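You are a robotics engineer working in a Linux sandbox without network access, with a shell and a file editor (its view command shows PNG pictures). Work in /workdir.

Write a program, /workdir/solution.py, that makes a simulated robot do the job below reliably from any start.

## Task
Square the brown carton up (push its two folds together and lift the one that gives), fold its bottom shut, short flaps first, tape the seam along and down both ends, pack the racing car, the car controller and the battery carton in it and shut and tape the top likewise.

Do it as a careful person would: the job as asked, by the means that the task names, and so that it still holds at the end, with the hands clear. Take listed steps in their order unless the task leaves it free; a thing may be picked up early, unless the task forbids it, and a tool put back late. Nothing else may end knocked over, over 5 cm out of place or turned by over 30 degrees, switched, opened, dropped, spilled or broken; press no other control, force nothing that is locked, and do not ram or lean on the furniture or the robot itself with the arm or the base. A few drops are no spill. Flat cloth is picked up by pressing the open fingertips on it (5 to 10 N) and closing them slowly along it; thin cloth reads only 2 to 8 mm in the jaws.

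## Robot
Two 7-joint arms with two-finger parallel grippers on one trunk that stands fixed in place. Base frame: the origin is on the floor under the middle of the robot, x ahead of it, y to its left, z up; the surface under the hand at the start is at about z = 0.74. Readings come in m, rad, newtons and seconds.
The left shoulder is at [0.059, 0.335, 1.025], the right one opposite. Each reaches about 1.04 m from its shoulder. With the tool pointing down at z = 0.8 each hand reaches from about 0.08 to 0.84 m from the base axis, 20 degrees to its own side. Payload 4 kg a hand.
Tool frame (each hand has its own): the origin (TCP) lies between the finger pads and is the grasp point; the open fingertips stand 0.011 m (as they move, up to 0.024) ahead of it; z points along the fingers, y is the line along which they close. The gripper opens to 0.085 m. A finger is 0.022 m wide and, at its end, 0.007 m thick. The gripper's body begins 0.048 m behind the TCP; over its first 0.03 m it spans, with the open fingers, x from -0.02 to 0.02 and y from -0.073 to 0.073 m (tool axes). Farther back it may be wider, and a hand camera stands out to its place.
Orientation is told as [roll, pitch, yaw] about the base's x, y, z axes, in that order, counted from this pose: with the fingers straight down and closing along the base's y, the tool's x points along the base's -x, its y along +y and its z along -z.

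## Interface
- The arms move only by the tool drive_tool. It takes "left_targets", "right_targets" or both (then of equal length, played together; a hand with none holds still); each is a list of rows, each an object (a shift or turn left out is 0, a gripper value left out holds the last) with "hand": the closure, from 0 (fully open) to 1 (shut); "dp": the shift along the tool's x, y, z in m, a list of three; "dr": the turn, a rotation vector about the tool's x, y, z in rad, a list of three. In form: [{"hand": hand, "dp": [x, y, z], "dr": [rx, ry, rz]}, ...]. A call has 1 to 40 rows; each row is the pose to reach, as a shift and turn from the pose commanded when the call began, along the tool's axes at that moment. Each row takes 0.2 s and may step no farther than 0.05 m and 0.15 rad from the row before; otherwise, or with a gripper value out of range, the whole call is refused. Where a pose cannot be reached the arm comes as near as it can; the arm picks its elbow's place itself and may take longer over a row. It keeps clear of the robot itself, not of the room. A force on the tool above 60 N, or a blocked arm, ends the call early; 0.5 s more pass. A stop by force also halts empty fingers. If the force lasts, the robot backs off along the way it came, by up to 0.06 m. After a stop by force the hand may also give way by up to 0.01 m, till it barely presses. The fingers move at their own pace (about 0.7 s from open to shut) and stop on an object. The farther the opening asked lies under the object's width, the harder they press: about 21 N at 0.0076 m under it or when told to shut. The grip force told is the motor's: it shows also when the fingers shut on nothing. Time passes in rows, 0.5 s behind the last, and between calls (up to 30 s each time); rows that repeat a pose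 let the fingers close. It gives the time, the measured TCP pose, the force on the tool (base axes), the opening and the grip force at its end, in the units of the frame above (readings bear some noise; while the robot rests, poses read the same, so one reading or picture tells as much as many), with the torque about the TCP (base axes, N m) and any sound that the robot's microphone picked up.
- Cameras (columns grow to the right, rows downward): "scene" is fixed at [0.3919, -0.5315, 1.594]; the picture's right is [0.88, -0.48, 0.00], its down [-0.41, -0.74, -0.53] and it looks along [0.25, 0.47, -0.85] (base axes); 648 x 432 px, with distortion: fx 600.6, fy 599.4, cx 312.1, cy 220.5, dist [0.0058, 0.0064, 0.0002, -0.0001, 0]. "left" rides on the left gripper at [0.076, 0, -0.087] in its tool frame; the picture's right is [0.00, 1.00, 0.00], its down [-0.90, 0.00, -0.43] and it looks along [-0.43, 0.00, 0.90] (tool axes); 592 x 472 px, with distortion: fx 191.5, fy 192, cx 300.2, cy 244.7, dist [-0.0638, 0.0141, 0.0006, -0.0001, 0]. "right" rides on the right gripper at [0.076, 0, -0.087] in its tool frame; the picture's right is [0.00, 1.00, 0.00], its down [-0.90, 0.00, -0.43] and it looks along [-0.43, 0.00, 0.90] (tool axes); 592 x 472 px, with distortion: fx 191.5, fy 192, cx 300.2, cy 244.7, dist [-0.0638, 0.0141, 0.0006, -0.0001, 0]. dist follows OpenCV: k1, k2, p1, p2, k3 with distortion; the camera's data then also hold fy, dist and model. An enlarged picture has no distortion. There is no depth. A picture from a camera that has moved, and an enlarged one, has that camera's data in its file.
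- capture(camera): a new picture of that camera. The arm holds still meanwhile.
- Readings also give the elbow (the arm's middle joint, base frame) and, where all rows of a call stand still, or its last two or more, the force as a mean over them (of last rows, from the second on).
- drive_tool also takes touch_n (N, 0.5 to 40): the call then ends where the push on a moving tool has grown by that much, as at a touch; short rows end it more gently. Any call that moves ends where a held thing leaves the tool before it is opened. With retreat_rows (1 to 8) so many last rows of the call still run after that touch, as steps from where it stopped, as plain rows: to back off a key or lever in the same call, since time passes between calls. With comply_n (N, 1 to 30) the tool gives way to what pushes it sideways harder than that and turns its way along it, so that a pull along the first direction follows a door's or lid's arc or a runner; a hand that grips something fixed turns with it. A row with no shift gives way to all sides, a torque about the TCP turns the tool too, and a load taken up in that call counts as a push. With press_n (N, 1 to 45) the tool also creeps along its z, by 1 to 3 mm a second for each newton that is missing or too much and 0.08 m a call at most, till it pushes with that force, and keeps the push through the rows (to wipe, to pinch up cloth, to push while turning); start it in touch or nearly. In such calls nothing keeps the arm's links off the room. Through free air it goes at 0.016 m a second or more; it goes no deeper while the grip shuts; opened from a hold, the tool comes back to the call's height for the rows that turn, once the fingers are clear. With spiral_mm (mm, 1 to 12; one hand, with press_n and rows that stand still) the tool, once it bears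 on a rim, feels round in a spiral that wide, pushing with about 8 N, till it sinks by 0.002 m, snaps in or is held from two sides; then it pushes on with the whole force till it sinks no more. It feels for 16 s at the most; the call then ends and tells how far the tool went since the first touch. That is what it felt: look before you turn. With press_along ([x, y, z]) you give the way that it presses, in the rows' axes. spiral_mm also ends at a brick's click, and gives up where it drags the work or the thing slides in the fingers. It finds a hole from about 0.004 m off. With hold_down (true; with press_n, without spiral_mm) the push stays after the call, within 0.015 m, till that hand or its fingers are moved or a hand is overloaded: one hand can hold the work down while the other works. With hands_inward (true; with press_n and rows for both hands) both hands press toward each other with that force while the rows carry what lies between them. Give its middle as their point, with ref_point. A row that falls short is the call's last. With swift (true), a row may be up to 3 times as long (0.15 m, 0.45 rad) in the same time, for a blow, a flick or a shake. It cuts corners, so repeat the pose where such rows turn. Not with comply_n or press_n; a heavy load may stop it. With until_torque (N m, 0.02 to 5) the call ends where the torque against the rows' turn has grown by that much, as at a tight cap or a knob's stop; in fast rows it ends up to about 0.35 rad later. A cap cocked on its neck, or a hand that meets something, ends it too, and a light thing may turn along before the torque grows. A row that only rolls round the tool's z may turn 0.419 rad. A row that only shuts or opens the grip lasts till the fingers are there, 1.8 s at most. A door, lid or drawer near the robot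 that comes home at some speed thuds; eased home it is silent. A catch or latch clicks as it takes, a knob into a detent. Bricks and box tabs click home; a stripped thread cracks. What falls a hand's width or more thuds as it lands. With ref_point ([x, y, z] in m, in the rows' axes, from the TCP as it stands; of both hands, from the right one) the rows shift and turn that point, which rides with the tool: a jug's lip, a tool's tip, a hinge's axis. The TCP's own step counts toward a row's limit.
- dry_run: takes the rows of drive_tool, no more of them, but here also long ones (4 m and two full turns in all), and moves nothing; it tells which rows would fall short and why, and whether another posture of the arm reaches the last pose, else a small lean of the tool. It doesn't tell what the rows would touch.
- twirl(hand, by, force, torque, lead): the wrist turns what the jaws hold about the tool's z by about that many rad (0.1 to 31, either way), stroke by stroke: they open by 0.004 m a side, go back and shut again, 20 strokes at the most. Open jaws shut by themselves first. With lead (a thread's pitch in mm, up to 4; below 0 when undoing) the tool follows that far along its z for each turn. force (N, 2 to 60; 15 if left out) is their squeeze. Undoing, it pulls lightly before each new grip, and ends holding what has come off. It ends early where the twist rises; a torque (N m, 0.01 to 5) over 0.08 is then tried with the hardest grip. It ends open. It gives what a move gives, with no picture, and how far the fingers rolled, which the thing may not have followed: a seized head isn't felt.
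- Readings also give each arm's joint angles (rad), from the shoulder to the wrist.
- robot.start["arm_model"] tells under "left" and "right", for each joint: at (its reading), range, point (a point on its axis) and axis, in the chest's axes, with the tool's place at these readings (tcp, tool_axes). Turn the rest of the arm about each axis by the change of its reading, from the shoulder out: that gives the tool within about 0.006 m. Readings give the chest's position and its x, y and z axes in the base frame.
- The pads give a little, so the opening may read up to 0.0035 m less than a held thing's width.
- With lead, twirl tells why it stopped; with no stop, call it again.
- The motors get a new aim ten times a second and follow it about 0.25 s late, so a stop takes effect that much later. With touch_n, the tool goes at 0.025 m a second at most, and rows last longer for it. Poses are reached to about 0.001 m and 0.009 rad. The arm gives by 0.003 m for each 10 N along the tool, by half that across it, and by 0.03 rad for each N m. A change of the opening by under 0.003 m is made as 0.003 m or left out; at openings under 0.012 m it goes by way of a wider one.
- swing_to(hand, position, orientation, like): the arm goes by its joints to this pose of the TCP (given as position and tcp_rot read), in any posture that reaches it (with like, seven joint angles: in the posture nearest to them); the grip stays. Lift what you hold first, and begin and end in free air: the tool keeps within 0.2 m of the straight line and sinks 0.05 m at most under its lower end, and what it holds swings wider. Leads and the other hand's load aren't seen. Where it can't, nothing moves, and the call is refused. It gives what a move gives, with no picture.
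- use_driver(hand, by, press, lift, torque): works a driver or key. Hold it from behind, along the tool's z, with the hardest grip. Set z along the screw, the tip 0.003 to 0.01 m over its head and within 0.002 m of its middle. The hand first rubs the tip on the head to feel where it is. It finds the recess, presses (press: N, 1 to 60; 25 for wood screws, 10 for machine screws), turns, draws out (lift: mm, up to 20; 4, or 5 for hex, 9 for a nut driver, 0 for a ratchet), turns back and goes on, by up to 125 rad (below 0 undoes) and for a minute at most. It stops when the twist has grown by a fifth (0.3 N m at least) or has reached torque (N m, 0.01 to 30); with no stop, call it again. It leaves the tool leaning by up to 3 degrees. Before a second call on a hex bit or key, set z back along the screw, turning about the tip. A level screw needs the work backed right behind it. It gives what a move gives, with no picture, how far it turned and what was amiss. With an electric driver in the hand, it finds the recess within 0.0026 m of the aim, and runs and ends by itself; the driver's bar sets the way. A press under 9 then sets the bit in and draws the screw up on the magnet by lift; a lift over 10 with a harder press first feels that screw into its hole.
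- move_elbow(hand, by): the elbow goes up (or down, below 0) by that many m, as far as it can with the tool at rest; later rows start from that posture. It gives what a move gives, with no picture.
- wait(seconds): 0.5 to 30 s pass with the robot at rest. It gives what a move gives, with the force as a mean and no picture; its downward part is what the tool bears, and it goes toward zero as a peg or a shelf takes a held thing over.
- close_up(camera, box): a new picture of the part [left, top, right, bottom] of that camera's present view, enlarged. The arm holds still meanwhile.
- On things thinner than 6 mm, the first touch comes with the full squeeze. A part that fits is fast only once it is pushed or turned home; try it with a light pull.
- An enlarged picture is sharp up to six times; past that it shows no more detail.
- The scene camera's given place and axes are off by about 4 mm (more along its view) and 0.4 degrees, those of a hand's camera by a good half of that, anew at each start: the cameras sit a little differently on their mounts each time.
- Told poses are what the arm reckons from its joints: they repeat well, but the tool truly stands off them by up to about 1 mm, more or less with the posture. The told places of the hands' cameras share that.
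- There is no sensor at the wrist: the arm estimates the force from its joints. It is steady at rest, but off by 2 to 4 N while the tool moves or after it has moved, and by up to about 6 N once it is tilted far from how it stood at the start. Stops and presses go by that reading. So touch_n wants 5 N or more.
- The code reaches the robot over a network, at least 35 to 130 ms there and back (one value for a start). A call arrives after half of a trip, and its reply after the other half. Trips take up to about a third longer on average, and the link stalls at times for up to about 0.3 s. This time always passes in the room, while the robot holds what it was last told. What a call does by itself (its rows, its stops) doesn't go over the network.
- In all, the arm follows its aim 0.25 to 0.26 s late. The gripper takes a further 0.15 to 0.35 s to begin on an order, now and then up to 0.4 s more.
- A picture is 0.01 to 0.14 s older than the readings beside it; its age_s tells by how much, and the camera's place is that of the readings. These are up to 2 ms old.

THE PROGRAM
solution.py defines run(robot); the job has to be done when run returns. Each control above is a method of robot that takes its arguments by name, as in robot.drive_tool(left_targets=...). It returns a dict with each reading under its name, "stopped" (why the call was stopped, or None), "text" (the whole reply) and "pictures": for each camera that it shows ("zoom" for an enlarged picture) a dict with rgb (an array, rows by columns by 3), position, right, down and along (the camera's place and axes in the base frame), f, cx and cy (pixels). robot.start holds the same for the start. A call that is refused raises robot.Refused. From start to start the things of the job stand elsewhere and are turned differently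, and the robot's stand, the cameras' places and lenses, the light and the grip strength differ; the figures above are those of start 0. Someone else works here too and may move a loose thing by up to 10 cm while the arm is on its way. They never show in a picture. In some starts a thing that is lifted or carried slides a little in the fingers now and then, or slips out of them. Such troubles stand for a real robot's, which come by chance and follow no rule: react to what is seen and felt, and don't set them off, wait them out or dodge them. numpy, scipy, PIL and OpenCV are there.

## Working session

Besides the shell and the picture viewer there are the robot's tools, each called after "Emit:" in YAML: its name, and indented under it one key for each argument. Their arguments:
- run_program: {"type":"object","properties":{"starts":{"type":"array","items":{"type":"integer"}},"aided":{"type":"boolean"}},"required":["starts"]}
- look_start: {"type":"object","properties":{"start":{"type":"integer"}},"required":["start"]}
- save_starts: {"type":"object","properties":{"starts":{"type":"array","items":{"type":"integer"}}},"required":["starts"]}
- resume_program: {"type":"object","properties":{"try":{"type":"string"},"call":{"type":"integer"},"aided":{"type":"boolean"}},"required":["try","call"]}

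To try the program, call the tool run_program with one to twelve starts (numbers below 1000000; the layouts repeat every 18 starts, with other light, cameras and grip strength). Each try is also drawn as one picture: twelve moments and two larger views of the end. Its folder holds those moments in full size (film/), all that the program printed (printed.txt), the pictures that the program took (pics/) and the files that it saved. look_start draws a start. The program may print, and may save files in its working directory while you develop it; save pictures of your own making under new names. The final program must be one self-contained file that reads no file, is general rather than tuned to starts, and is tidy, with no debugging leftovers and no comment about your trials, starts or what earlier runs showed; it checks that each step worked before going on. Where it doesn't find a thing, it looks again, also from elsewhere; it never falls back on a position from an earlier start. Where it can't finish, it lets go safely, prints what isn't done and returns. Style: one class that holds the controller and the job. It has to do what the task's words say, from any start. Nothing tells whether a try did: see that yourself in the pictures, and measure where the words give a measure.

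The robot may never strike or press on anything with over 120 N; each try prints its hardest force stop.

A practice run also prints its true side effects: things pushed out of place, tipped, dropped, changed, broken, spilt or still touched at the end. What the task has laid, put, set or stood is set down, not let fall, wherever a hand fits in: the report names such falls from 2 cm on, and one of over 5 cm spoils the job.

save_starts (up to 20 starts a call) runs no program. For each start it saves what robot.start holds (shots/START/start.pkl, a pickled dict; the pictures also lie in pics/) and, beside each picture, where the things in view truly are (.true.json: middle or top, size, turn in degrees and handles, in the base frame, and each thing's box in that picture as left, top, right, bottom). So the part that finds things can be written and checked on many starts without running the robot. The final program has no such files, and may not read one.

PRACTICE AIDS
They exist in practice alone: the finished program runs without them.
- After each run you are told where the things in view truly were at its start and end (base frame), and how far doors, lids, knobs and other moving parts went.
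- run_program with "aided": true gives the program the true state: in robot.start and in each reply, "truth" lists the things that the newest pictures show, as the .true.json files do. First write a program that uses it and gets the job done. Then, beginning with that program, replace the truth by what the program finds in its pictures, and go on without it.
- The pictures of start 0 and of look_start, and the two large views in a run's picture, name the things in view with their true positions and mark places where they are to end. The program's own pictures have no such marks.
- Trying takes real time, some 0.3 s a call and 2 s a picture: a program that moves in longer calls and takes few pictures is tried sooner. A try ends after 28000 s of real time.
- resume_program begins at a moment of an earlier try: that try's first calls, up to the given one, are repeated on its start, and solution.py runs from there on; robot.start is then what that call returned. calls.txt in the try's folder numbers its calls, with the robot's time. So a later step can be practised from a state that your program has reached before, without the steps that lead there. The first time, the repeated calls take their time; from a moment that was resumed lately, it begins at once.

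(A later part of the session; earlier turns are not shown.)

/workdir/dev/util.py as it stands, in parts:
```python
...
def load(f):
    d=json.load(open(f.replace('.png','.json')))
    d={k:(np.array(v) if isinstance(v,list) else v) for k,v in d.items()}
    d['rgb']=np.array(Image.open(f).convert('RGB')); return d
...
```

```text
t328 Trouble: a move ended early: left hand out of reach, approached as far as the arm can: row 6 (row 6: joint 5, 7 at its end (1 is at the shoulder); short by 0.012 m and 0.0 rad)
t426 Trouble: a move ended early: left hand out of reach, approached as far as the arm can: row 6 (row 6: joint 5, 7 at its end (1 is at the shoulder); short by 0.011 m and 0.017 rad)
t530 Trouble: a move ended early: left hand out of reach, approached as far as the arm can: row 6 (row 6: joint 5, 7 at its end (1 is at the shoulder); short by 0.012 m and 0.0 rad)
t628 Trouble: a move ended early: left hand out of reach, approached as far as the arm can: row 6 (row 6: joint 5, 7 at its end (1 is at the shoulder); short by 0.012 m and 0.0 rad)
t728 Trouble: a move ended early: left hand out of reach, approached as far as the arm can: row 6 (row 6: joint 5, 7 at its end (1 is at the shoulder); short by 0.012 m and 0.0 rad)
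t832 Trouble: a move ended early: left hand out of reach, approached as far as the arm can: row 6 (row 6: joint 5, 7 at its end (1 is at the shoulder); short by 0.012 m and 0.0 rad)
Not done: tape its bottom, turn it over, pack the goods, fold its top, tape its top
t850

start 22: the program ran to its end; ended at 652 s after 323 calls; force stops 0; side effects: none; picture: runs/075_start22/film.png
truly, at the start (base frame, m): racing car middle [0.516, 0.039, 0.758], turned -170.0 degrees; brown carton inside top [0.575, -0.148, 0.828], turned -102.0 degrees; car controller middle [0.652, 0.093, 0.756], turned 15.0 degrees; battery carton middle [0.813, 0.122, 0.766], turned 119.0 degrees; brown carton back bottom flap middle [0.492, -0.304, 0.752], turned to 0.0 degrees (shut 90.0, open 0.0); brown carton right bottom flap middle [0.488, -0.339, 0.745], turned to -0.0 degrees (shut 90.0, open 0.0); brown carton back wall middle [0.583, -0.323, 0.752], turned to 178.0 degrees (shut 90.0, open 0.0); brown carton right wall middle [0.576, -0.358, 0.745], turned to 2.0 degrees (shut 90.0, open 0.0); brown carton front bottom flap middle [0.527, -0.137, 0.742], turned to 0.0 degrees (shut 90.0, open 0.0); brown carton left bottom flap middle [0.538, -0.104, 0.749], turned to 0.0 degrees (shut 90.0, open 0.0); brown carton left wall middle [0.626, -0.123, 0.749], turned to 2.0 degrees (shut 90.0, open 0.0); brown carton back top flap middle [0.675, -0.343, 0.752], turned to 0.0 degrees (shut 90.0, open 0.0); brown carton right top flap middle [0.664, -0.376, 0.745], turned to -0.0 degrees (shut 90.0, open 0.0); spoiler middle [0.615, 0.255, 0.771], turned -90.0 degrees; red tape gun middle [0.52, -0.525, 0.769], turned -4.0 degrees; brown carton front top flap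 middle [0.71, -0.176, 0.742], turned to 0.0 degrees (shut 90.0, open 0.0)
truly, at the end (base frame, m): brown carton middle [0.476, -0.061, 0.792], turned 19.0 degrees; spoiler middle [0.615, 0.255, 0.771], turned -90.0 degrees; red tape gun middle [0.52, -0.525, 0.769], turned -3.0 degrees; lamp bar middle [0.57, 0.328, 0.76], turned -90.0 degrees; aerial tube middle [0.65, 0.385, 0.818], turned -90.0 degrees; bumper middle [0.57, 0.392, 0.762], turned -90.0 degrees; bumper middle [0.57, 0.442, 0.762], turned -90.0 degrees; brown carton back top flap middle [0.517, -0.185, 0.843], turned to 90.3 degrees (shut 90.0, open 0.0); brown carton back wall middle [0.531, -0.226, 0.792], turned to 89.4 degrees (shut 90.0, open 0.0); brown carton left top flap middle [0.429, -0.17, 0.839], turned to 90.0 degrees (shut 90.0, open 0.0); truck body middle [0.743, 0.335, 0.784], turned -90.0 degrees; brown carton front top flap middle [0.49, -0.102, 0.843], turned to 90.3 degrees (shut 90.0, open 0.0); brown carton left wall middle [0.388, -0.184, 0.792], turned to 90.6 degrees (shut 90.0, open 0.0); brown carton right top flap middle [0.577, -0.117, 0.839], turned to 90.0 degrees (shut 90.0, open 0.0)
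truly, parts that move: brown carton back bottom flap turns from 90 (shut) to 0 (open) degrees: 0 at the start, -1.4 to 90.3 on the way, 90 at the end; brown carton right bottom flap turns from 90 (shut) to 0 (open) degrees: -0 at the start, -0 to 90.6 on the way, 89.7 at the end; brown carton back wall turns from 90 (shut) to 0 (open) degrees: 178 at the start, 45.5 to 178 on the way, 89.4 at the end; brown carton right wall turns from 90 (shut) to 0 (open) degrees: 2 at the start, 2 to 134.5 on the way, 90.6 at the end; brown carton front bottom flap turns from 90 (shut) to 0 (open) degrees: 0 at the start, -1.5 to 90.3 on the way, 90 at the end; brown carton left bottom flap turns from 90 (shut) to 0 (open) degrees: 0 at the start, 0 to 90.3 on the way, 89.7 at the end; brown carton left wall turns from 90 (shut) to 0 (open) degrees: 2 at the start, 2 to 134.5 on the way, 90.6 at the end; brown carton back top flap turns from 90 (shut) to 0 (open) degrees: 0 at the start, -0.8 to 90.3 on the way, 90.3 at the end
The carton is packed and taped.
t652

start 23: the program ran to its end; ended at 438 s after 209 calls; force stops 0; side effects: none; picture: runs/075_start23/film.png
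truly, at the start (base frame, m): racing car middle [0.44, -0.079, 0.758], turned -80.0 degrees; brown carton inside top [0.583, -0.225, 0.828], turned -94.0 degrees; car controller middle [0.681, 0.005, 0.756], turned -133.0 degrees; battery carton middle [0.808, -0.051, 0.766], turned -20.0 degrees; brown carton back bottom flap middle [0.522, -0.391, 0.752], turned to 0.0 degrees (shut 90.0, open 0.0); brown carton right bottom flap middle [0.524, -0.426, 0.745], turned to -0.0 degrees (shut 90.0, open 0.0); brown carton front bottom flap middle [0.533, -0.221, 0.742], turned to 0.0 degrees (shut 90.0, open 0.0); brown carton left bottom flap middle [0.54, -0.187, 0.749], turned to 0.0 degrees (shut 90.0, open 0.0); brown carton back wall middle [0.616, -0.397, 0.752], turned to 178.0 degrees (shut 90.0, open 0.0); spoiler middle [0.665, 0.155, 0.771], turned -90.0 degrees; brown carton right wall middle [0.613, -0.432, 0.745], turned to 2.0 degrees (shut 90.0, open 0.0); lamp bar middle [0.62, 0.228, 0.76], turned -90.0 degrees; brown carton left wall middle [0.629, -0.193, 0.749], turned to 2.0 degrees (shut 90.0, open 0.0); bumper middle [0.62, 0.292, 0.762], turned -90.0 degrees; aerial tube middle [0.7, 0.285, 0.818], turned -90.0 degrees; brown carton back top flap middle [0.709, -0.404, 0.752], turned to 0.0 degrees (shut 90.0, open 0.0)
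truly, at the end (base frame, m): racing car middle [0.379, 0.49, 0.758], turned 0.0 degrees; battery carton middle [0.376, 0.31, 0.766], turned -180.0 degrees; brown carton front bottom flap middle [0.556, -0.028, 0.97], turned to -0.1 degrees (shut 90.0, open 0.0); brown carton back bottom flap middle [0.605, -0.196, 0.97], turned to -1.3 degrees (shut 90.0, open 0.0); bumper middle [0.62, 0.292, 0.762], turned -90.0 degrees; bumper middle [0.62, 0.342, 0.762], turned -90.0 degrees; aerial tube middle [0.7, 0.285, 0.818], turned -90.0 degrees; spoiler middle [0.665, 0.155, 0.771], turned -90.0 degrees; brown carton right bottom flap middle [0.498, -0.142, 0.95], turned to 52.5 degrees (shut 90.0, open 0.0); brown carton back wall middle [0.605, -0.195, 0.876], turned to 92.9 degrees (shut 90.0, open 0.0); brown carton right wall middle [0.466, -0.151, 0.876], turned to 87.1 degrees (shut 90.0, open 0.0); brown carton left bottom flap middle [0.663, -0.081, 0.95], turned to 52.3 degrees (shut 90.0, open 0.0); brown carton front top flap middle [0.557, -0.029, 0.783], turned to 0.9 degrees (shut 90.0, open 0.0); brown carton left wall middle [0.696, -0.072, 0.876], turned to 87.1 degrees (shut 90.0, open 0.0); truck body middle [0.793, 0.235, 0.784], turned -90.0 degrees; brown carton back top flap middle [0.605, -0.195, 0.783], turned to 0.4 degrees (shut 90.0, open 0.0)
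truly, parts that move: brown carton back bottom flap turns from 90 (shut) to 0 (open) degrees: 0 at the start, -1.5 to 0 on the way, -1.3 at the end; brown carton right bottom flap turns from 90 (shut) to 0 (open) degrees: -0 at the start, -0 to 91.6 on the way, 52.5 at the end; brown carton front bottom flap turns from 90 (shut) to 0 (open) degrees: 0 at the start, -1.4 to 0.1 on the way, -0.1 at the end; brown carton left bottom flap turns from 90 (shut) to 0 (open) degrees: 0 at the start, 0 to 91.5 on the way, 52.3 at the end; brown carton back wall turns from 90 (shut) to 0 (open) degrees: 178 at the start, 45.5 to 178 on the way, 92.9 at the end; brown carton right wall turns from 90 (shut) to 0 (open) degrees: 2 at the start, 2 to 134.5 on the way, 87.1 at the end; brown carton left wall turns from 90 (shut) to 0 (open) degrees: 2 at the start, 2 to 134.5 on the way, 87.1 at the end; brown carton back top flap turns from 90 (shut) to 0 (open) degrees: 0 at the start, -1.3 to 0.4 on the way, 0.4 at the end
t246 Trouble: a move ended early: right hand out of reach, approached as far as the arm can: row 4 (row 4: joint 6, 7 at its end (1 is at the shoulder); short by 0.025 m and 0.122 rad)
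t339 Trouble: the carton does not come to the work place
t427 Trouble: the carton does not come to the work place
Not done: fold its bottom, tape its bottom, turn it over, pack the goods, fold its top, tape its top
t438

start 24: the program ran to its end; ended at 750 s after 367 calls; force stops 0; side effects: none; picture: runs/075_start24/film.png
truly, at the start (base frame, m): racing car middle [0.453, 0.103, 0.758], turned 137.0 degrees; brown carton inside top [0.456, -0.152, 0.828], turned -138.0 degrees; car controller middle [0.568, 0.074, 0.756], turned -101.0 degrees; battery carton middle [0.674, 0.051, 0.766], turned -16.0 degrees; brown carton back top flap middle [0.422, -0.369, 0.752], turned to 0.0 degrees (shut 90.0, open 0.0); brown carton back wall middle [0.359, -0.299, 0.752], turned to 178.0 degrees (shut 90.0, open 0.0); brown carton front top flap middle [0.548, -0.255, 0.742], turned to 0.0 degrees (shut 90.0, open 0.0); brown carton left top flap middle [0.572, -0.229, 0.749], turned to 0.0 degrees (shut 90.0, open 0.0); brown carton left wall middle [0.512, -0.162, 0.749], turned to 2.0 degrees (shut 90.0, open 0.0); brown carton back bottom flap middle [0.296, -0.229, 0.752], turned to 0.0 degrees (shut 90.0, open 0.0); brown carton right bottom flap middle [0.273, -0.256, 0.745], turned to -0.0 degrees (shut 90.0, open 0.0); brown carton front bottom flap middle [0.423, -0.116, 0.742], turned to 0.0 degrees (shut 90.0, open 0.0); spoiler middle [0.565, 0.255, 0.771], turned -90.0 degrees; brown carton left bottom flap middle [0.452, -0.095, 0.749], turned to 0.0 degrees (shut 90.0, open 0.0); red tape gun middle [0.545, -0.578, 0.769], turned -7.0 degrees; lamp bar middle [0.52, 0.328, 0.76], turned -90.0 degrees
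truly, at the end (base frame, m): brown carton middle [0.474, -0.062, 0.792], turned 19.0 degrees; spoiler middle [0.565, 0.255, 0.771], turned -90.0 degrees; aerial tube middle [0.6, 0.385, 0.818], turned -90.0 degrees; red tape gun middle [0.549, -0.579, 0.769], turned -7.0 degrees; truck body middle [0.693, 0.335, 0.784], turned -90.0 degrees; brown carton back top flap middle [0.511, -0.187, 0.843], turned to 90.3 degrees (shut 90.0, open 0.0); brown carton back wall middle [0.525, -0.228, 0.792], turned to 88.4 degrees (shut 90.0, open 0.0); brown carton left top flap middle [0.426, -0.171, 0.839], turned to 90.0 degrees (shut 90.0, open 0.0); brown carton front top flap middle [0.488, -0.102, 0.843], turned to 90.3 degrees (shut 90.0, open 0.0); brown carton left wall middle [0.384, -0.184, 0.792], turned to 91.6 degrees (shut 90.0, open 0.0); brown carton right top flap middle [0.574, -0.118, 0.839], turned to 90.0 degrees (shut 90.0, open 0.0)
truly, parts that move: brown carton back top flap turns from 90 (shut) to 0 (open) degrees: 0 at the start, -1.4 to 90.3 on the way, 90.3 at the end; brown carton back wall turns from 90 (shut) to 0 (open) degrees: 178 at the start, 46.3 to 178 on the way, 88.4 at the end; brown carton front top flap turns from 90 (shut) to 0 (open) degrees: 0 at the start, -2.1 to 90.3 on the way, 90.3 at the end; brown carton left top flap turns from 90 (shut) to 0 (open) degrees: 0 at the start, 0 to 91.3 on the way, 90 at the end; brown carton left wall turns from 90 (shut) to 0 (open) degrees: 2 at the start, 2 to 133.7 on the way, 91.6 at the end; brown carton back bottom flap turns from 90 (shut) to 0 (open) degrees: 0 at the start, -1.3 to 90.3 on the way, 90 at the end; brown carton right bottom flap turns from 90 (shut) to 0 (open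) degrees: -0 at the start, -0 to 91.1 on the way, 89.7 at the end; brown carton front bottom flap turns from 90 (shut) to 0 (open) degrees: 0 at the start, -1.5 to 90.3 on the way, 90 at the end
t601 Trouble: a move ended early: the tape gun slipped out of the fingers
The carton is packed and taped.
t750

start 25: the program ran to its end; ended at 682 s after 338 calls; force stops 0; side effects: none; picture: runs/075_start25/film.png
truly, at the start (base frame, m): racing car middle [0.557, 0.139, 0.758], turned 8.0 degrees; brown carton inside top [0.525, -0.042, 0.828], turned -139.0 degrees; car controller middle [0.733, 0.003, 0.756], turned 105.0 degrees; battery carton middle [0.844, 0.135, 0.766], turned 151.0 degrees; brown carton back top flap middle [0.487, -0.258, 0.752], turned to 0.0 degrees (shut 90.0, open 0.0); brown carton back wall middle [0.426, -0.187, 0.752], turned to 178.0 degrees (shut 90.0, open 0.0); brown carton right top flap middle [0.458, -0.278, 0.745], turned to -0.0 degrees (shut 90.0, open 0.0); brown carton right wall middle [0.399, -0.21, 0.745], turned to 2.0 degrees (shut 90.0, open 0.0); brown carton front top flap middle [0.616, -0.147, 0.742], turned to 0.0 degrees (shut 90.0, open 0.0); brown carton left top flap middle [0.64, -0.121, 0.749], turned to 0.0 degrees (shut 90.0, open 0.0); brown carton back bottom flap middle [0.364, -0.116, 0.752], turned to 0.0 degrees (shut 90.0, open 0.0); brown carton left wall middle [0.581, -0.053, 0.749], turned to 2.0 degrees (shut 90.0, open 0.0); brown carton right bottom flap middle [0.34, -0.142, 0.745], turned to -0.0 degrees (shut 90.0, open 0.0); brown carton front bottom flap middle [0.493, -0.005, 0.742], turned to 0.0 degrees (shut 90.0, open 0.0); brown carton left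 bottom flap middle [0.522, 0.015, 0.749], turned to 0.0 degrees (shut 90.0, open 0.0); spoiler middle [0.665, 0.255, 0.771], turned -90.0 degrees
truly, at the end (base frame, m): brown carton middle [0.473, -0.061, 0.792], turned 20.0 degrees; spoiler middle [0.665, 0.255, 0.771], turned -90.0 degrees; lamp bar middle [0.62, 0.328, 0.76], turned -90.0 degrees; bumper middle [0.62, 0.392, 0.762], turned -90.0 degrees; red tape gun middle [0.619, -0.579, 0.769], turned 9.0 degrees; aerial tube middle [0.7, 0.385, 0.818], turned -90.0 degrees; brown carton back top flap middle [0.515, -0.184, 0.843], turned to 90.3 degrees (shut 90.0, open 0.0); brown carton back wall middle [0.53, -0.225, 0.792], turned to 89.1 degrees (shut 90.0, open 0.0); brown carton left top flap middle [0.427, -0.17, 0.839], turned to 90.0 degrees (shut 90.0, open 0.0); bumper middle [0.62, 0.442, 0.762], turned -90.0 degrees; brown carton front top flap middle [0.487, -0.101, 0.843], turned to 90.3 degrees (shut 90.0, open 0.0); brown carton left wall middle [0.387, -0.185, 0.792], turned to 90.9 degrees (shut 90.0, open 0.0); brown carton right top flap middle [0.575, -0.115, 0.839], turned to 90.0 degrees (shut 90.0, open 0.0); truck body middle [0.793, 0.335, 0.784], turned -90.0 degrees
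truly, parts that move: brown carton back top flap turns from 90 (shut) to 0 (open) degrees: 0 at the start, -1.1 to 90.3 on the way, 90.3 at the end; brown carton back wall turns from 90 (shut) to 0 (open) degrees: 178 at the start, 46.1 to 178 on the way, 89.1 at the end; brown carton right top flap turns from 90 (shut) to 0 (open) degrees: -0 at the start, -0 to 91.2 on the way, 90 at the end; brown carton right wall turns from 90 (shut) to 0 (open) degrees: 2 at the start, 2 to 133.9 on the way, 90.9 at the end; brown carton front top flap turns from 90 (shut) to 0 (open) degrees: 0 at the start, -1.9 to 90.3 on the way, 90.3 at the end; brown carton left top flap turns from 90 (shut) to 0 (open) degrees: 0 at the start, 0 to 91.2 on the way, 90 at the end; brown carton back bottom flap turns from 90 (shut) to 0 (open) degrees: 0 at the start, -1.5 to 90.3 on the way, 90 at the end; brown carton left wall turns from 90 (shut) to 0 (open) degrees: 2 at the start, 2 to 133.9 on the way, 90.9 at the end
t53 Trouble: a move ended early: the car controller slipped out of the fingers
The carton is packed and taped.
t682

start 27: the program ran to its end; ended at 176 s after 116 calls; force stops 0; side effects: none; picture: runs/075_start27/film.png
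truly, at the start (base frame, m): racing car middle [0.49, -0.032, 0.758], turned -116.0 degrees; brown carton inside top [0.614, -0.191, 0.828], turned -108.0 degrees; car controller middle [0.821, 0.06, 0.756], turned 111.0 degrees; battery carton middle [0.692, 0.096, 0.766], turned 150.0 degrees; brown carton back bottom flap middle [0.513, -0.336, 0.752], turned to 0.0 degrees (shut 90.0, open 0.0); brown carton right bottom flap middle [0.506, -0.371, 0.745], turned to -0.0 degrees (shut 90.0, open 0.0); brown carton back wall middle [0.602, -0.366, 0.752], turned to 178.0 degrees (shut 90.0, open 0.0); brown carton right wall middle [0.591, -0.399, 0.745], turned to 2.0 degrees (shut 90.0, open 0.0); spoiler middle [0.615, 0.205, 0.771], turned -90.0 degrees; red tape gun middle [0.514, -0.572, 0.769], turned -3.0 degrees; brown carton back top flap middle [0.691, -0.396, 0.752], turned to 0.0 degrees (shut 90.0, open 0.0); brown carton right top flap middle [0.676, -0.428, 0.745], turned to -0.0 degrees (shut 90.0, open 0.0); lamp bar middle [0.57, 0.278, 0.76], turned -90.0 degrees; brown carton front bottom flap middle [0.567, -0.175, 0.742], turned to 0.0 degrees (shut 90.0, open 0.0); brown carton left bottom flap middle [0.582, -0.143, 0.749], turned to 0.0 degrees (shut 90.0, open 0.0); aerial tube middle [0.65, 0.335, 0.818], turned -90.0 degrees
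truly, at the end (base frame, m): brown carton middle [0.656, -0.205, 0.742], turned -108.0 degrees; racing car middle [0.378, 0.489, 0.758], turned 180.0 degrees; brown carton inside top [0.614, -0.191, 0.828], turned -108.0 degrees; car controller middle [0.82, 0.055, 0.756], turned 105.0 degrees; battery carton middle [0.376, 0.398, 0.766], turned 180.0 degrees; lamp bar middle [0.57, 0.278, 0.76], turned -90.0 degrees; spoiler middle [0.615, 0.205, 0.771], turned -90.0 degrees; aerial tube middle [0.65, 0.335, 0.818], turned -90.0 degrees; bumper middle [0.57, 0.342, 0.762], turned -90.0 degrees; red tape gun middle [0.514, -0.572, 0.769], turned -3.0 degrees; bumper middle [0.57, 0.392, 0.762], turned -90.0 degrees; brown carton right bottom flap middle [0.506, -0.371, 0.745], turned to -0.0 degrees (shut 90.0, open 0.0); brown carton back bottom flap middle [0.513, -0.336, 0.752], turned to 0.0 degrees (shut 90.0, open 0.0); brown carton right wall middle [0.591, -0.399, 0.745], turned to 2.0 degrees (shut 90.0, open 0.0); brown carton back wall middle [0.602, -0.366, 0.752], turned to 178.0 degrees (shut 90.0, open 0.0); truck body middle [0.743, 0.285, 0.784], turned -90.0 degrees
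truly, parts that move: brown carton back bottom flap turns from 90 (shut) to 0 (open) degrees: 0 at the start, 0 to 0 on the way, 0 at the end; brown carton right bottom flap turns from 90 (shut) to 0 (open) degrees: -0 at the start, -0 to -0 on the way, -0 at the end; brown carton back wall turns from 90 (shut) to 0 (open) degrees: 178 at the start, 178 to 178 on the way, 178 at the end; brown carton right wall turns from 90 (shut) to 0 (open) degrees: 2 at the start, 2 to 2 on the way, 2 at the end; brown carton back top flap turns from 90 (shut) to 0 (open) degrees: 0 at the start, 0 to 0 on the way, 0 at the end; brown carton right top flap turns from 90 (shut) to 0 (open) degrees: -0 at the start, -0 to -0 on the way, -0 at the end; brown carton front bottom flap turns from 90 (shut) to 0 (open) degrees: 0 at the start, 0 to 0 on the way, 0 at the end; brown carton left bottom flap turns from 90 (shut) to 0 (open) degrees: 0 at the start, 0 to 0 on the way, 0 at the end
t84 Trouble: a move ended early: the car controller slipped out of the fingers
t94 Trouble: the car controller is out of reach
t104 Trouble: the car controller is out of reach
t113 Trouble: the car controller is out of reach
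t122 Trouble: the car controller is out of reach
t131 Trouble: the car controller is out of reach
t139 Trouble: the car controller is out of reach
t148 Trouble: the car controller is out of reach
t158 Trouble: the car controller is out of reach
t166 Trouble: the car controller is out of reach
Not done: clear the work place, square the carton up, stand it on end, fold its bottom, tape its bottom, turn it over, pack the goods, fold its top, tape its top
t176

start 29: the program ran to its end; ended at 632 s after 317 calls; force stops 0; side effects: none; picture: runs/075_start29/film.png
truly, at the start (base frame, m): racing car middle [0.54, 0.094, 0.758], turned -82.0 degrees; brown carton inside top [0.6, -0.11, 0.828], turned -123.0 degrees; car controller middle [0.428, -0.005, 0.756], turned -64.0 degrees; battery carton middle [0.672, 0.124, 0.766], turned -89.0 degrees; spoiler middle [0.615, 0.255, 0.771], turned -90.0 degrees; brown carton back bottom flap middle [0.466, -0.226, 0.752], turned to 0.0 degrees (shut 90.0, open 0.0); brown carton back wall middle [0.545, -0.277, 0.752], turned to 178.0 degrees (shut 90.0, open 0.0); brown carton right bottom flap middle [0.45, -0.257, 0.745], turned to -0.0 degrees (shut 90.0, open 0.0); lamp bar middle [0.57, 0.328, 0.76], turned -90.0 degrees; brown carton right wall middle [0.526, -0.306, 0.745], turned to 2.0 degrees (shut 90.0, open 0.0); aerial tube middle [0.65, 0.385, 0.818], turned -90.0 degrees; brown carton back top flap middle [0.624, -0.328, 0.752], turned to 0.0 degrees (shut 90.0, open 0.0); brown carton front bottom flap middle [0.559, -0.083, 0.742], turned to 0.0 degrees (shut 90.0, open 0.0); brown carton right top flap middle [0.601, -0.355, 0.745], turned to -0.0 degrees (shut 90.0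, open 0.0); bumper middle [0.57, 0.392, 0.762], turned -90.0 degrees; brown carton left bottom flap middle [0.581, -0.056, 0.749], turned to 0.0 degrees (shut 90.0, open 0.0)
truly, at the end (base frame, m): brown carton middle [0.475, -0.061, 0.792], turned 20.0 degrees; spoiler middle [0.615, 0.255, 0.771], turned -90.0 degrees; lamp bar middle [0.57, 0.328, 0.76], turned -90.0 degrees; aerial tube middle [0.65, 0.385, 0.818], turned -90.0 degrees; bumper middle [0.57, 0.392, 0.762], turned -90.0 degrees; brown carton back top flap middle [0.517, -0.185, 0.843], turned to 90.2 degrees (shut 90.0, open 0.0); red tape gun middle [0.655, -0.524, 0.769], turned 0.0 degrees; brown carton back wall middle [0.531, -0.226, 0.792], turned to 89.2 degrees (shut 90.0, open 0.0); brown carton left top flap middle [0.43, -0.171, 0.839], turned to 90.0 degrees (shut 90.0, open 0.0); brown carton front top flap middle [0.49, -0.102, 0.843], turned to 90.3 degrees (shut 90.0, open 0.0); truck body middle [0.743, 0.335, 0.784], turned -90.0 degrees; brown carton left wall middle [0.389, -0.185, 0.792], turned to 90.8 degrees (shut 90.0, open 0.0); brown carton right top flap middle [0.577, -0.117, 0.839], turned to 90.0 degrees (shut 90.0, open 0.0)
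truly, parts that move: brown carton back bottom flap turns from 90 (shut) to 0 (open) degrees: 0 at the start, -1.4 to 90.3 on the way, 90 at the end; brown carton back wall turns from 90 (shut) to 0 (open) degrees: 178 at the start, 46.4 to 178 on the way, 89.2 at the end; brown carton right bottom flap turns from 90 (shut) to 0 (open) degrees: -0 at the start, -0 to 91.4 on the way, 89.7 at the end; brown carton right wall turns from 90 (shut) to 0 (open) degrees: 2 at the start, 2 to 133.6 on the way, 90.8 at the end; brown carton back top flap turns from 90 (shut) to 0 (open) degrees: 0 at the start, -0.9 to 90.3 on the way, 90.2 at the end; brown carton front bottom flap turns from 90 (shut) to 0 (open) degrees: 0 at the start, -1.5 to 90.3 on the way, 90 at the end; brown carton right top flap turns from 90 (shut) to 0 (open) degrees: -0 at the start, -0 to 91.2 on the way, 90 at the end; brown carton left bottom flap turns from 90 (shut) to 0 (open) degrees: 0 at the start, 0 to 91.4 on the way, 89.7 at the end
The carton is packed and taped.
t632

start 31: the program ran to its end; ended at 815 s after 421 calls; force stops 0; side effects: none; picture: runs/075_start31/film.png
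truly, at the start (base frame, m): brown carton middle [0.652, -0.14, 0.742], turned -82.0 degrees; racing car middle [0.596, 0.073, 0.758], turned 126.0 degrees; brown carton inside top [0.608, -0.146, 0.828], turned -82.0 degrees; car controller middle [0.718, 0.102, 0.756], turned 115.0 degrees; battery carton middle [0.861, 0.111, 0.766], turned 143.0 degrees; brown carton back bottom flap middle [0.584, -0.321, 0.752], turned to 0.0 degrees (shut 90.0, open 0.0); brown carton front bottom flap middle [0.559, -0.153, 0.742], turned to 0.0 degrees (shut 90.0, open 0.0); brown carton left bottom flap middle [0.558, -0.118, 0.749], turned to 0.0 degrees (shut 90.0, open 0.0); brown carton back wall middle [0.677, -0.308, 0.752], turned to 178.0 degrees (shut 90.0, open 0.0); brown carton left wall middle [0.647, -0.105, 0.749], turned to 2.0 degrees (shut 90.0, open 0.0); brown carton back top flap middle [0.77, -0.294, 0.752], turned to 0.0 degrees (shut 90.0, open 0.0); brown carton front top flap middle [0.745, -0.126, 0.742], turned to 0.0 degrees (shut 90.0, open 0.0); brown carton left top flap middle [0.736, -0.092, 0.749], turned to 0.0 degrees (shut 90.0, open 0.0); spoiler middle [0.665, 0.255, 0.771], turned -90.0 degrees; lamp bar middle [0.62, 0.328, 0.76], turned -90.0 degrees; red tape gun middle [0.591, -0.563, 0.769], turned 28.0 degrees
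truly, at the end (base frame, m): brown carton middle [0.475, -0.059, 0.792], turned 18.0 degrees; spoiler middle [0.665, 0.255, 0.771], turned -90.0 degrees; lamp bar middle [0.62, 0.328, 0.76], turned -90.0 degrees; red tape gun middle [0.593, -0.564, 0.769], turned 29.0 degrees; bumper middle [0.62, 0.392, 0.762], turned -90.0 degrees; aerial tube middle [0.7, 0.385, 0.818], turned -90.0 degrees; brown carton back top flap middle [0.514, -0.183, 0.843], turned to 90.2 degrees (shut 90.0, open 0.0); brown carton back wall middle [0.528, -0.224, 0.792], turned to 89.3 degrees (shut 90.0, open 0.0); bumper middle [0.62, 0.442, 0.762], turned -90.0 degrees; brown carton left top flap middle [0.427, -0.167, 0.839], turned to 90.0 degrees (shut 90.0, open 0.0); brown carton front top flap middle [0.489, -0.1, 0.843], turned to 90.3 degrees (shut 90.0, open 0.0); brown carton left wall middle [0.386, -0.18, 0.792], turned to 90.7 degrees (shut 90.0, open 0.0); brown carton right top flap middle [0.576, -0.116, 0.839], turned to 90.0 degrees (shut 90.0, open 0.0); truck body middle [0.793, 0.335, 0.784], turned -90.0 degrees
truly, parts that move: brown carton back bottom flap turns from 90 (shut) to 0 (open) degrees: 0 at the start, -1.4 to 90.3 on the way, 90 at the end; brown carton front bottom flap turns from 90 (shut) to 0 (open) degrees: 0 at the start, -1.5 to 90.3 on the way, 90 at the end; brown carton left bottom flap turns from 90 (shut) to 0 (open) degrees: 0 at the start, 0 to 91.1 on the way, 89.7 at the end; brown carton back wall turns from 90 (shut) to 0 (open) degrees: 178 at the start, 45.9 to 178 on the way, 89.3 at the end; brown carton left wall turns from 90 (shut) to 0 (open) degrees: 2 at the start, 2 to 134.1 on the way, 90.7 at the end; brown carton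 back top flap turns from 90 (shut) to 0 (open) degrees: 0 at the start, -1.5 to 90.3 on the way, 90.2 at the end; brown carton front top flap turns from 90 (shut) to 0 (open) degrees: 0 at the start, -0.9 to 90.3 on the way, 90.3 at the end; brown carton left top flap turns from 90 (shut) to 0 (open) degrees: 0 at the start, -0.9 to 90.8 on the way, 90 at the end
t343 Trouble: the tape does not cover the seam and both ends
t559 Trouble: a move ended early: the car controller slipped out of the fingers
The carton is packed and taped.
t815

start 32: the program ran to its end; ended at 804 s after 409 calls; force stops 0; side effects: none; picture: runs/075_start32/film.png
truly, at the start (base frame, m): racing car middle [0.476, -0.004, 0.758], turned 29.0 degrees; brown carton inside top [0.485, -0.299, 0.828], turned -137.0 degrees; car controller middle [0.72, 0.023, 0.756], turned -158.0 degrees; battery carton middle [0.691, -0.065, 0.766], turned 147.0 degrees; brown carton back wall middle [0.392, -0.448, 0.752], turned to 178.0 degrees (shut 90.0, open 0.0); brown carton back top flap middle [0.457, -0.517, 0.752], turned to 0.0 degrees (shut 90.0, open 0.0); brown carton right wall middle [0.366, -0.473, 0.745], turned to 2.0 degrees (shut 90.0, open 0.0); brown carton right top flap middle [0.428, -0.538, 0.745], turned to -0.0 degrees (shut 90.0, open 0.0); brown carton back bottom flap middle [0.327, -0.38, 0.752], turned to 0.0 degrees (shut 90.0, open 0.0); brown carton right bottom flap middle [0.305, -0.407, 0.745], turned to -0.0 degrees (shut 90.0, open 0.0); brown carton front top flap middle [0.58, -0.4, 0.742], turned to 0.0 degrees (shut 90.0, open 0.0); spoiler middle [0.565, 0.155, 0.771], turned -90.0 degrees; brown carton left wall middle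 [0.541, -0.307, 0.749], turned to 2.0 degrees (shut 90.0, open 0.0); brown carton left top flap middle [0.603, -0.373, 0.749], turned to 0.0 degrees (shut 90.0, open 0.0); red tape gun middle [0.571, -0.628, 0.769], turned 25.0 degrees; brown carton front bottom flap middle [0.451, -0.264, 0.742], turned to 0.0 degrees (shut 90.0, open 0.0)
truly, at the end (base frame, m): brown carton middle [0.474, -0.052, 0.792], turned 17.0 degrees; battery carton middle [0.42, -0.157, 0.774], turned -73.0 degrees; aerial tube middle [0.6, 0.285, 0.818], turned -90.0 degrees; lamp bar middle [0.52, 0.228, 0.76], turned -90.0 degrees; bumper middle [0.52, 0.292, 0.762], turned -90.0 degrees; spoiler middle [0.565, 0.155, 0.771], turned -90.0 degrees; bumper middle [0.52, 0.342, 0.762], turned -90.0 degrees; red tape gun middle [0.506, -0.319, 0.789], turned -23.0 degrees; brown carton back top flap middle [0.512, -0.186, 0.87], turned to 52.3 degrees (shut 90.0, open 0.0); brown carton front top flap middle [0.484, -0.085, 0.87], turned to 52.2 degrees (shut 90.0, open 0.0); brown carton back wall middle [0.523, -0.219, 0.792], turned to 88.9 degrees (shut 90.0, open 0.0); brown carton left top flap middle [0.424, -0.16, 0.84], turned to 88.3 degrees (shut 90.0, open 0.0); truck chassis middle [0.583, 0.54, 0.806], turned -90.0 degrees; brown carton left wall middle [0.382, -0.172, 0.792], turned to 91.1 degrees (shut 90.0, open 0.0); brown carton right top flap middle [0.573, -0.111, 0.84], turned to 88.3 degrees (shut 90.0, open 0.0)
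truly, parts that move: brown carton back wall turns from 90 (shut) to 0 (open) degrees: 178 at the start, 45.7 to 178 on the way, 88.9 at the end; brown carton back top flap turns from 90 (shut) to 0 (open) degrees: 0 at the start, -0.9 to 90.3 on the way, 52.3 at the end; brown carton right wall turns from 90 (shut) to 0 (open) degrees: 2 at the start, 2 to 134.3 on the way, 91.1 at the end; brown carton right top flap turns from 90 (shut) to 0 (open) degrees: -0 at the start, -0 to 91.4 on the way, 88.3 at the end; brown carton back bottom flap turns from 90 (shut) to 0 (open) degrees: 0 at the start, -1.4 to 90.3 on the way, 90 at the end; brown carton right bottom flap turns from 90 (shut) to 0 (open) degrees: -0 at the start, -0 to 91.7 on the way, 89.7 at the end; brown carton front top flap turns from 90 (shut) to 0 (open) degrees: 0 at the start, -1.7 to 90.3 on the way, 52.2 at the end; brown carton left wall turns from 90 (shut) to 0 (open) degrees: 2 at the start, 2 to 134.3 on the way, 91.1 at the end
t489 Trouble: a move ended early: the battery carton slipped out of the fingers
t609 Trouble: a move ended early: the tape gun slipped out of the fingers
t651 Trouble: the fingers have not closed on the tape gun
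t687 Trouble: a move ended early: stopped in row 2 (right hand): the force on the tool changed by as much as was asked; the commanded pose now lies on the row's line, as far along as the tool got
t722 Trouble: a move ended early: stopped in row 1 (right hand): the force on the tool changed by as much as was asked; the commanded pose now lies on the row's line, as far along as the tool got
t756 Trouble: a move ended early: stopped in row 1 (right hand): the force on the tool changed by as much as was asked; the commanded pose now lies on the row's line, as far along as the tool got
t791 Trouble: a move ended early: stopped in row 1 (right hand): the force on the tool changed by as much as was asked; the commanded pose now lies on the row's line, as far along as the tool got
Not done: tape its top
t804

start 33: the program ran to its end; ended at 655 s after 324 calls; force stops 0; side effects: none; picture: runs/075_start33/film.png
truly, at the start (base frame, m): racing car middle [0.47, 0.202, 0.758], turned -168.0 degrees; brown carton inside top [0.556, -0.111, 0.828], turned 172.0 degrees; car controller middle [0.624, 0.055, 0.756], turned 161.0 degrees; battery carton middle [0.689, 0.177, 0.766], turned -81.0 degrees; spoiler middle [0.665, 0.305, 0.771], turned -90.0 degrees; brown carton back wall middle [0.382, -0.13, 0.752], turned to 178.0 degrees (shut 90.0, open 0.0); brown carton front bottom flap middle [0.563, -0.062, 0.742], turned to 0.0 degrees (shut 90.0, open 0.0); brown carton back bottom flap middle [0.395, -0.037, 0.752], turned to 0.0 degrees (shut 90.0, open 0.0); brown carton back top flap middle [0.368, -0.223, 0.752], turned to 0.0 degrees (shut 90.0, open 0.0); brown carton left bottom flap middle [0.597, -0.071, 0.749], turned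 to 0.0 degrees (shut 90.0, open 0.0); lamp bar middle [0.62, 0.378, 0.76], turned -90.0 degrees; brown carton left wall middle [0.584, -0.16, 0.749], turned to 2.0 degrees (shut 90.0, open 0.0); brown carton front top flap middle [0.536, -0.247, 0.742], turned to 0.0 degrees (shut 90.0, open 0.0); brown carton left top flap middle [0.571, -0.249, 0.749], turned to 0.0 degrees (shut 90.0, open 0.0); aerial tube middle [0.7, 0.435, 0.818], turned -90.0 degrees; bumper middle [0.62, 0.442, 0.762], turned -90.0 degrees
truly, at the end (base frame, m): brown carton middle [0.475, -0.061, 0.792], turned 20.0 degrees; spoiler middle [0.665, 0.305, 0.771], turned -90.0 degrees; lamp bar middle [0.62, 0.378, 0.76], turned -90.0 degrees; brown carton back top flap middle [0.518, -0.184, 0.843], turned to 90.3 degrees (shut 90.0, open 0.0); brown carton back wall middle [0.533, -0.225, 0.792], turned to 89.9 degrees (shut 90.0, open 0.0); bumper middle [0.62, 0.442, 0.762], turned -90.0 degrees; brown carton left top flap middle [0.43, -0.17, 0.839], turned to 90.0 degrees (shut 90.0, open 0.0); aerial tube middle [0.7, 0.435, 0.818], turned -90.0 degrees; brown carton front top flap middle [0.489, -0.102, 0.843], turned to 90.3 degrees (shut 90.0, open 0.0); brown carton left wall middle [0.389, -0.184, 0.792], turned to 90.1 degrees (shut 90.0, open 0.0); bumper middle [0.62, 0.492, 0.762], turned -90.0 degrees; brown carton right top flap middle [0.578, -0.117, 0.839], turned to 90.0 degrees (shut 90.0, open 0.0)
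truly, parts that move: brown carton back wall turns from 90 (shut) to 0 (open) degrees: 178 at the start, 45.8 to 178 on the way, 89.9 at the end; brown carton front bottom flap turns from 90 (shut) to 0 (open) degrees: 0 at the start, -1.5 to 90.3 on the way, 90 at the end; brown carton back bottom flap turns from 90 (shut) to 0 (open) degrees: 0 at the start, -1.4 to 90.3 on the way, 90 at the end; brown carton back top flap turns from 90 (shut) to 0 (open) degrees: 0 at the start, -1.1 to 90.3 on the way, 90.3 at the end; brown carton left bottom flap turns from 90 (shut) to 0 (open) degrees: 0 at the start, 0 to 90.6 on the way, 89.7 at the end; brown carton left wall turns from 90 (shut) to 0 (open) degrees: 2 at the start, 2 to 134.2 on the way, 90.1 at the end; brown carton front top flap turns from 90 (shut) to 0 (open) degrees: 0 at the start, -1.5 to 90.3 on the way, 90.3 at the end; brown carton left top flap turns from 90 (shut) to 0 (open) degrees: 0 at the start, 0 to 90.5 on the way, 90 at the end
The carton is packed and taped.
t655
```

```bash
cd /workdir; cd dev; cat mv.py; python3 mv.py 075_start21 300 329 pq | cut -c1-230 | tail -14
```

```text
import sys,pickle,glob,numpy as np
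np.set_printoptions(precision=1,suppress=True,linewidth=200)
d=glob.glob('/workdir/runs/%s*'%sys.argv[1])[0]; M=pickle.load(open(d+'/moves.pkl','rb')); t0,t1=float(sys.argv[2]),float(sys.argv[3]); what=sys.argv[4] if len(sys.argv)>4 else 'F'
for m in M:
    if t0<=m['t']<=t1:
        o='%.1f %s:%s'%(m['t'],*(m['where'][0] if m['where'] else ('',''))); 
        for h in ('left','right'):
            if 'F' in what: o+=' %s%s w%.0f'%(h[0].upper(),m['F'][h],m['w'][h]*1e3)
            if 'p' in what: o+=' p'+np.array2string(m['pose'][h][0]*1e3,precision=0)
            if 'e' in what: o+=' e'+np.array2string((m['pose'][h][0]-m['rows'][-1][h][0])*1e3,precision=0)
            if 'q' in what: o+=' q'+np.array2string(m['q'][h],precision=2)
        print(o,(m['stop'] or '')[:50],' '.join(l[7:] for l in m['text'].split('\n') if l.startswith('heard')))
300.7 tape_near_wall:1230 p[ 546. -108.  949.] q[ 0.53  1.02 -0.74  0.67 -2.52 -1.59 -1.32] p[ 260. -232. 1049.] q[-0.81  0.48 -0.18  2.24 -0.7   1.63  0.38]  
302.6 leave_flaps:1206 p[ 479.   70. 1009.] q[ 0.05  0.62 -0.9   1.35 -2.67 -1.39 -1.29] p[ 261. -232. 1049.] q[-0.81  0.48 -0.18  2.24 -0.7   1.63  0.38]  
304.9 tape_near_wall:1232 p[ 479.   70. 1009.] q[ 0.06  0.62 -0.89  1.34 -2.67 -1.4  -1.29] p[ 418. -344. 1129.] q[-0.88  0.68 -0.38  1.49 -0.77  1.95 -0.14]  
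307.4 return_gun:1161 p[ 479.   70. 1009.] q[ 0.06  0.62 -0.89  1.34 -2.67 -1.4  -1.29] p[ 452. -562.  841.] q[-1.14  1.18 -0.39  1.17 -0.38  1.6   0.99]  
309.0 return_gun:1164 p[ 479.   70. 1009.] q[ 0.06  0.62 -0.89  1.34 -2.67 -1.4  -1.29] p[ 451. -562.  792.] q[-1.13  1.26 -0.38  1.15 -0.37  1.55  1.04]  
313.8 return_gun:1165 p[ 479.   70. 1009.] q[ 0.06  0.62 -0.89  1.34 -2.67 -1.4  -1.29] p[ 513. -667.  768.] q[-0.95  0.89 -0.28  1.54 -0.07  0.63  1.23]  
315.7 leave_gun:1134 p[ 479.   70. 1009.] q[ 0.06  0.62 -0.89  1.34 -2.67 -1.4  -1.29] p[ 513. -667.  768.] q[-0.95  0.89 -0.28  1.54 -0.07  0.64  1.23]  
317.8 leave_gun:1135 p[ 479.   70. 1009.] q[ 0.06  0.62 -0.89  1.34 -2.67 -1.4  -1.29] p[ 512. -666.  915.] q[-0.96  0.66 -0.3   1.43 -0.09  0.96  1.18]  
318.5 withdraw:402 p[ 480.   70. 1030.] q[ 0.06  0.61 -0.9   1.29 -2.68 -1.45 -1.28] p[ 512. -666.  915.] q[-0.96  0.66 -0.3   1.43 -0.09  0.96  1.18]  
322.6 retire:394 p[ 460.  240. 1061.] q[-0.07  0.27 -0.38  1.52 -3.05 -1.37 -2.94] p[ 512. -666.  915.] q[-0.96  0.66 -0.3   1.43 -0.09  0.96  1.18]  
325.8 look_for_carton:773 p[ 460.  240. 1060.] q[-0.07  0.27 -0.39  1.52 -3.04 -1.37 -2.94] p[ 522. -220. 1152.] q[-0.11  0.47 -0.67  0.99  0.29  1.76  1.48]  
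327.9 is_taped:803 p[ 394.   87. 1035.] q[ 0.41  0.28 -0.29  1.57 -3.06 -1.3  -3.06] p[ 498. -324. 1123.] q[-0.31  0.34 -0.49  1.24  0.16  1.6   1.  ] left hand out of reach, approached as far as the a 
```

```bash
cd /workdir/dev; cat > post2.py <<'EOF'
import sys,pickle,glob,numpy as np,re
np.set_printoptions(precision=2,suppress=True,linewidth=200)
for d in sorted(glob.glob('/workdir/runs/*')):
    if not re.match(sys.argv[1],d.split('/')[-1]): continue
    try: M=pickle.load(open(d+'/moves.pkl','rb'))
    except Exception: continue
    for h in ('left','right'):
        prev=None
        for m in M:
            q=m['q'][h]; st=('q6' if q[5]<0 else '')+('q1' if abs(q[0])>1.7 else '')+('q7' if abs(q[6])>2.95 else '')+('q5' if abs(q[4])>2.9 else '')
            if st!=(prev or ''): print(d.split('/')[-1],h,'%.0f'%m['t'],m['where'][0][0] if m['where'] else '',st or 'ok',q)
            prev=st
EOF
python3 post2.py 075 | head -70
```

```text
075_start19 left 168 stand_up q6 [-1.    1.61 -1.51  2.27  0.69 -0.04 -0.62]
075_start19 left 175 stand_up ok [-1.01  2.04 -1.27  2.14  0.91  0.04 -0.36]
075_start19 left 178 stand_up q6 [-0.88  1.98 -1.23  2.14  0.89 -0.13 -0.36]
075_start19 left 184 stand_up ok [-0.59  1.38 -1.24  1.79 -0.17  0.37 -1.39]
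075_start19 left 379 turn_over q7 [ 0.58  1.    0.34  2.24 -2.25  1.4   3.  ]
075_start19 left 386 turn_over ok [ 0.65  0.48  0.84  2.38 -1.71  1.43  2.65]
075_start19 left 519 find q1 [ 1.74  0.26  1.1   1.8  -0.22  1.28 -0.58]
075_start19 left 521 take ok [ 1.27  0.52  1.05  1.69 -0.54  1.38 -0.4 ]
075_start19 right 566 fold_flaps q6q7 [ 0.82  0.32  0.37  2.4   0.67 -0.05 -3.07]
075_start19 right 569 fold_flaps ok [ 0.73 -0.07  0.17  2.23  0.25  0.52 -2.64]
075_start20 left 195 stand_up q6 [-0.85  2.02 -1.3   2.09  0.38 -0.04  0.13]
075_start20 left 201 stand_up ok [-0.53  1.25 -1.07  1.74 -0.57  0.5  -1.05]
075_start20 left 399 turn_over q7 [ 0.56  1.    0.33  2.23 -2.23  1.39  3.  ]
075_start20 left 405 turn_over ok [ 0.64  0.47  0.82  2.38 -1.71  1.42  2.64]
075_start20 right 581 fold_flaps q6q7 [ 0.83  0.32  0.38  2.4   0.68 -0.06 -3.07]
075_start20 right 584 fold_flaps ok [ 0.67 -0.08  0.12  2.24  0.23  0.52 -2.6 ]
075_start21 left 158 stand_up q6 [-0.87  2.07 -1.35  2.1  -0.7  -0.08  1.24]
075_start21 left 196 retire q6q5 [-0.12  0.29 -0.5   1.51 -3.   -1.38 -2.75]
075_start21 left 198 retire q6q7q5 [-0.12  0.27 -0.45  1.52 -3.02 -1.37 -2.96]
075_start21 left 208 fold_flaps q6 [ 0.46  0.88 -0.58  0.59 -2.78 -1.57 -2.68]
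075_start21 left 323 retire q6q5 [-0.07  0.27 -0.38  1.52 -3.05 -1.37 -2.94]
075_start21 left 328 is_taped q6q7q5 [ 0.41  0.28 -0.29  1.57 -3.06 -1.3  -3.06]
075_start21 left 337 hold_flaps q6 [ 0.89  0.82 -0.56  0.79 -2.4  -1.63 -1.61]
075_start21 left 420 retire q6q5 [-0.01  0.27 -0.3   1.52 -3.06 -1.37 -2.92]
075_start21 left 426 is_taped q6q7q5 [ 0.41  0.28 -0.29  1.58 -3.06 -1.29 -3.06]
075_start21 left 435 hold_flaps q6 [ 0.89  0.82 -0.55  0.8  -2.4  -1.62 -1.61]
075_start21 left 524 retire q6q5 [-0.01  0.26 -0.3   1.52 -3.07 -1.37 -2.91]
075_start21 left 530 is_taped q6q7q5 [ 0.41  0.28 -0.28  1.58 -3.06 -1.29 -3.06]
075_start21 left 539 hold_flaps q6 [ 0.89  0.82 -0.54  0.78 -2.4  -1.63 -1.61]
075_start21 left 622 retire q6q5 [-0.01  0.26 -0.3   1.52 -3.07 -1.36 -2.91]
075_start21 left 628 is_taped q6q7q5 [ 0.41  0.29 -0.29  1.57 -3.06 -1.29 -3.06]
075_start21 left 637 hold_flaps q6 [ 0.89  0.82 -0.55  0.78 -2.4  -1.63 -1.61]
075_start21 left 723 retire q6q5 [-0.01  0.26 -0.3   1.53 -3.07 -1.36 -2.91]
075_start21 left 728 is_taped q6q7q5 [ 0.42  0.29 -0.28  1.57 -3.06 -1.29 -3.06]
075_start21 left 738 hold_flaps q6 [ 0.89  0.82 -0.54  0.79 -2.4  -1.62 -1.61]
075_start21 left 825 retire q6q5 [-0.    0.26 -0.29  1.53 -3.07 -1.36 -2.91]
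075_start21 left 832 is_taped q6q7q5 [ 0.41  0.29 -0.28  1.57 -3.06 -1.29 -3.06]
075_start21 left 848 retire q6 [-0.56  0.58 -1.41  1.51 -2.57 -1.53  2.04]
075_start22 left 166 stand_up q6 [-0.86  2.02 -1.3   2.08  0.34 -0.02  0.18]
075_start22 left 173 stand_up ok [-0.51  1.24 -1.05  1.72 -0.59  0.54 -1.04]
075_start22 left 370 turn_over q7 [ 0.57  1.    0.34  2.23 -2.24  1.4   3.  ]
075_start22 left 376 turn_over ok [ 0.65  0.47  0.84  2.38 -1.71  1.42  2.64]
075_start22 right 522 fold_flaps q6q7 [ 0.8   0.32  0.36  2.4   0.7  -0.06 -3.07]
075_start22 right 524 fold_flaps ok [ 0.58 -0.07  0.04  2.23  0.2   0.51 -2.57]
075_start23 left 189 stand_up q6 [-0.86  2.02 -1.3   2.09  0.25 -0.03  0.27]
075_start23 left 195 stand_up ok [-0.49  1.21 -0.99  1.72 -0.69  0.58 -0.95]
075_start23 right 2 survey q1 [ 2.58 -0.92  1.66  1.03  0.95  1.83  2.62]
075_start23 right 246 fold_flaps q1q7 [ 2.62 -1.39  0.49  1.87  1.2   2.05  3.06]
075_start23 right 258 retire q1 [ 1.94 -0.52  1.82  1.45  0.5   1.55 -0.1 ]
075_start23 right 268 look_for_carton ok [ 0.04  0.44 -0.39  0.98  0.17  1.75  1.54]
075_start24 left 81 set_down q6 [ 0.11  0.51  0.04  2.46  1.35 -0.01  1.72]
075_start24 left 84 park ok [-1.34  0.14 -1.52  2.11  0.23  0.86  2.84]
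075_start24 left 169 stand_up q6 [-0.86  2.02 -1.29  2.09  0.5  -0.03  0.01]
075_start24 left 175 stand_up ok [-0.54  1.29 -1.11  1.73 -0.48  0.5  -1.12]
075_start24 left 378 turn_over q7 [ 0.56  1.    0.32  2.22 -2.23  1.39  3.  ]
075_start24 left 383 turn_over ok [ 0.64  0.47  0.83  2.38 -1.71  1.41  2.64]
075_start24 right 550 fold_flaps q6q7 [ 0.84  0.31  0.4   2.42  0.68 -0.07 -3.07]
075_start24 right 553 fold_flaps ok [ 0.7  -0.09  0.15  2.25  0.24  0.52 -2.62]
075_start25 left 190 stand_up q6 [-0.86  2.02 -1.28  2.11  0.44 -0.07  0.08]
075_start25 left 196 stand_up ok [-0.53  1.27 -1.09  1.74 -0.54  0.5  -1.07]
075_start25 left 393 turn_over q7 [ 0.58  1.01  0.36  2.23 -2.24  1.41  2.99]
075_start25 left 394 turn_over ok [ 0.67  1.09  0.47  2.22 -2.28  1.54  2.95]
075_start25 left 397 turn_over q7 [ 0.65  1.13  0.56  2.28 -2.22  1.67  2.98]
075_start25 left 399 turn_over ok [ 0.67  0.48  0.87  2.38 -1.71  1.44  2.64]
075_start25 right 548 fold_flaps q6q7 [ 0.8   0.31  0.35  2.41  0.69 -0.05 -3.07]
075_start25 right 552 fold_flaps ok [ 0.64 -0.08  0.1   2.24  0.22  0.51 -2.59]
075_start29 left 157 stand_up q6 [-0.83  1.78 -1.42  2.16  0.2  -0.08  0.07]
075_start29 left 161 stand_up ok [-0.5   1.24 -1.03  1.7  -0.59  0.56 -1.04]
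075_start29 left 359 turn_over q7 [ 0.57  1.01  0.35  2.23 -2.24  1.41  3.  ]
075_start29 left 364 turn_over ok [ 0.66  0.48  0.85  2.38 -1.71  1.44  2.65]
```

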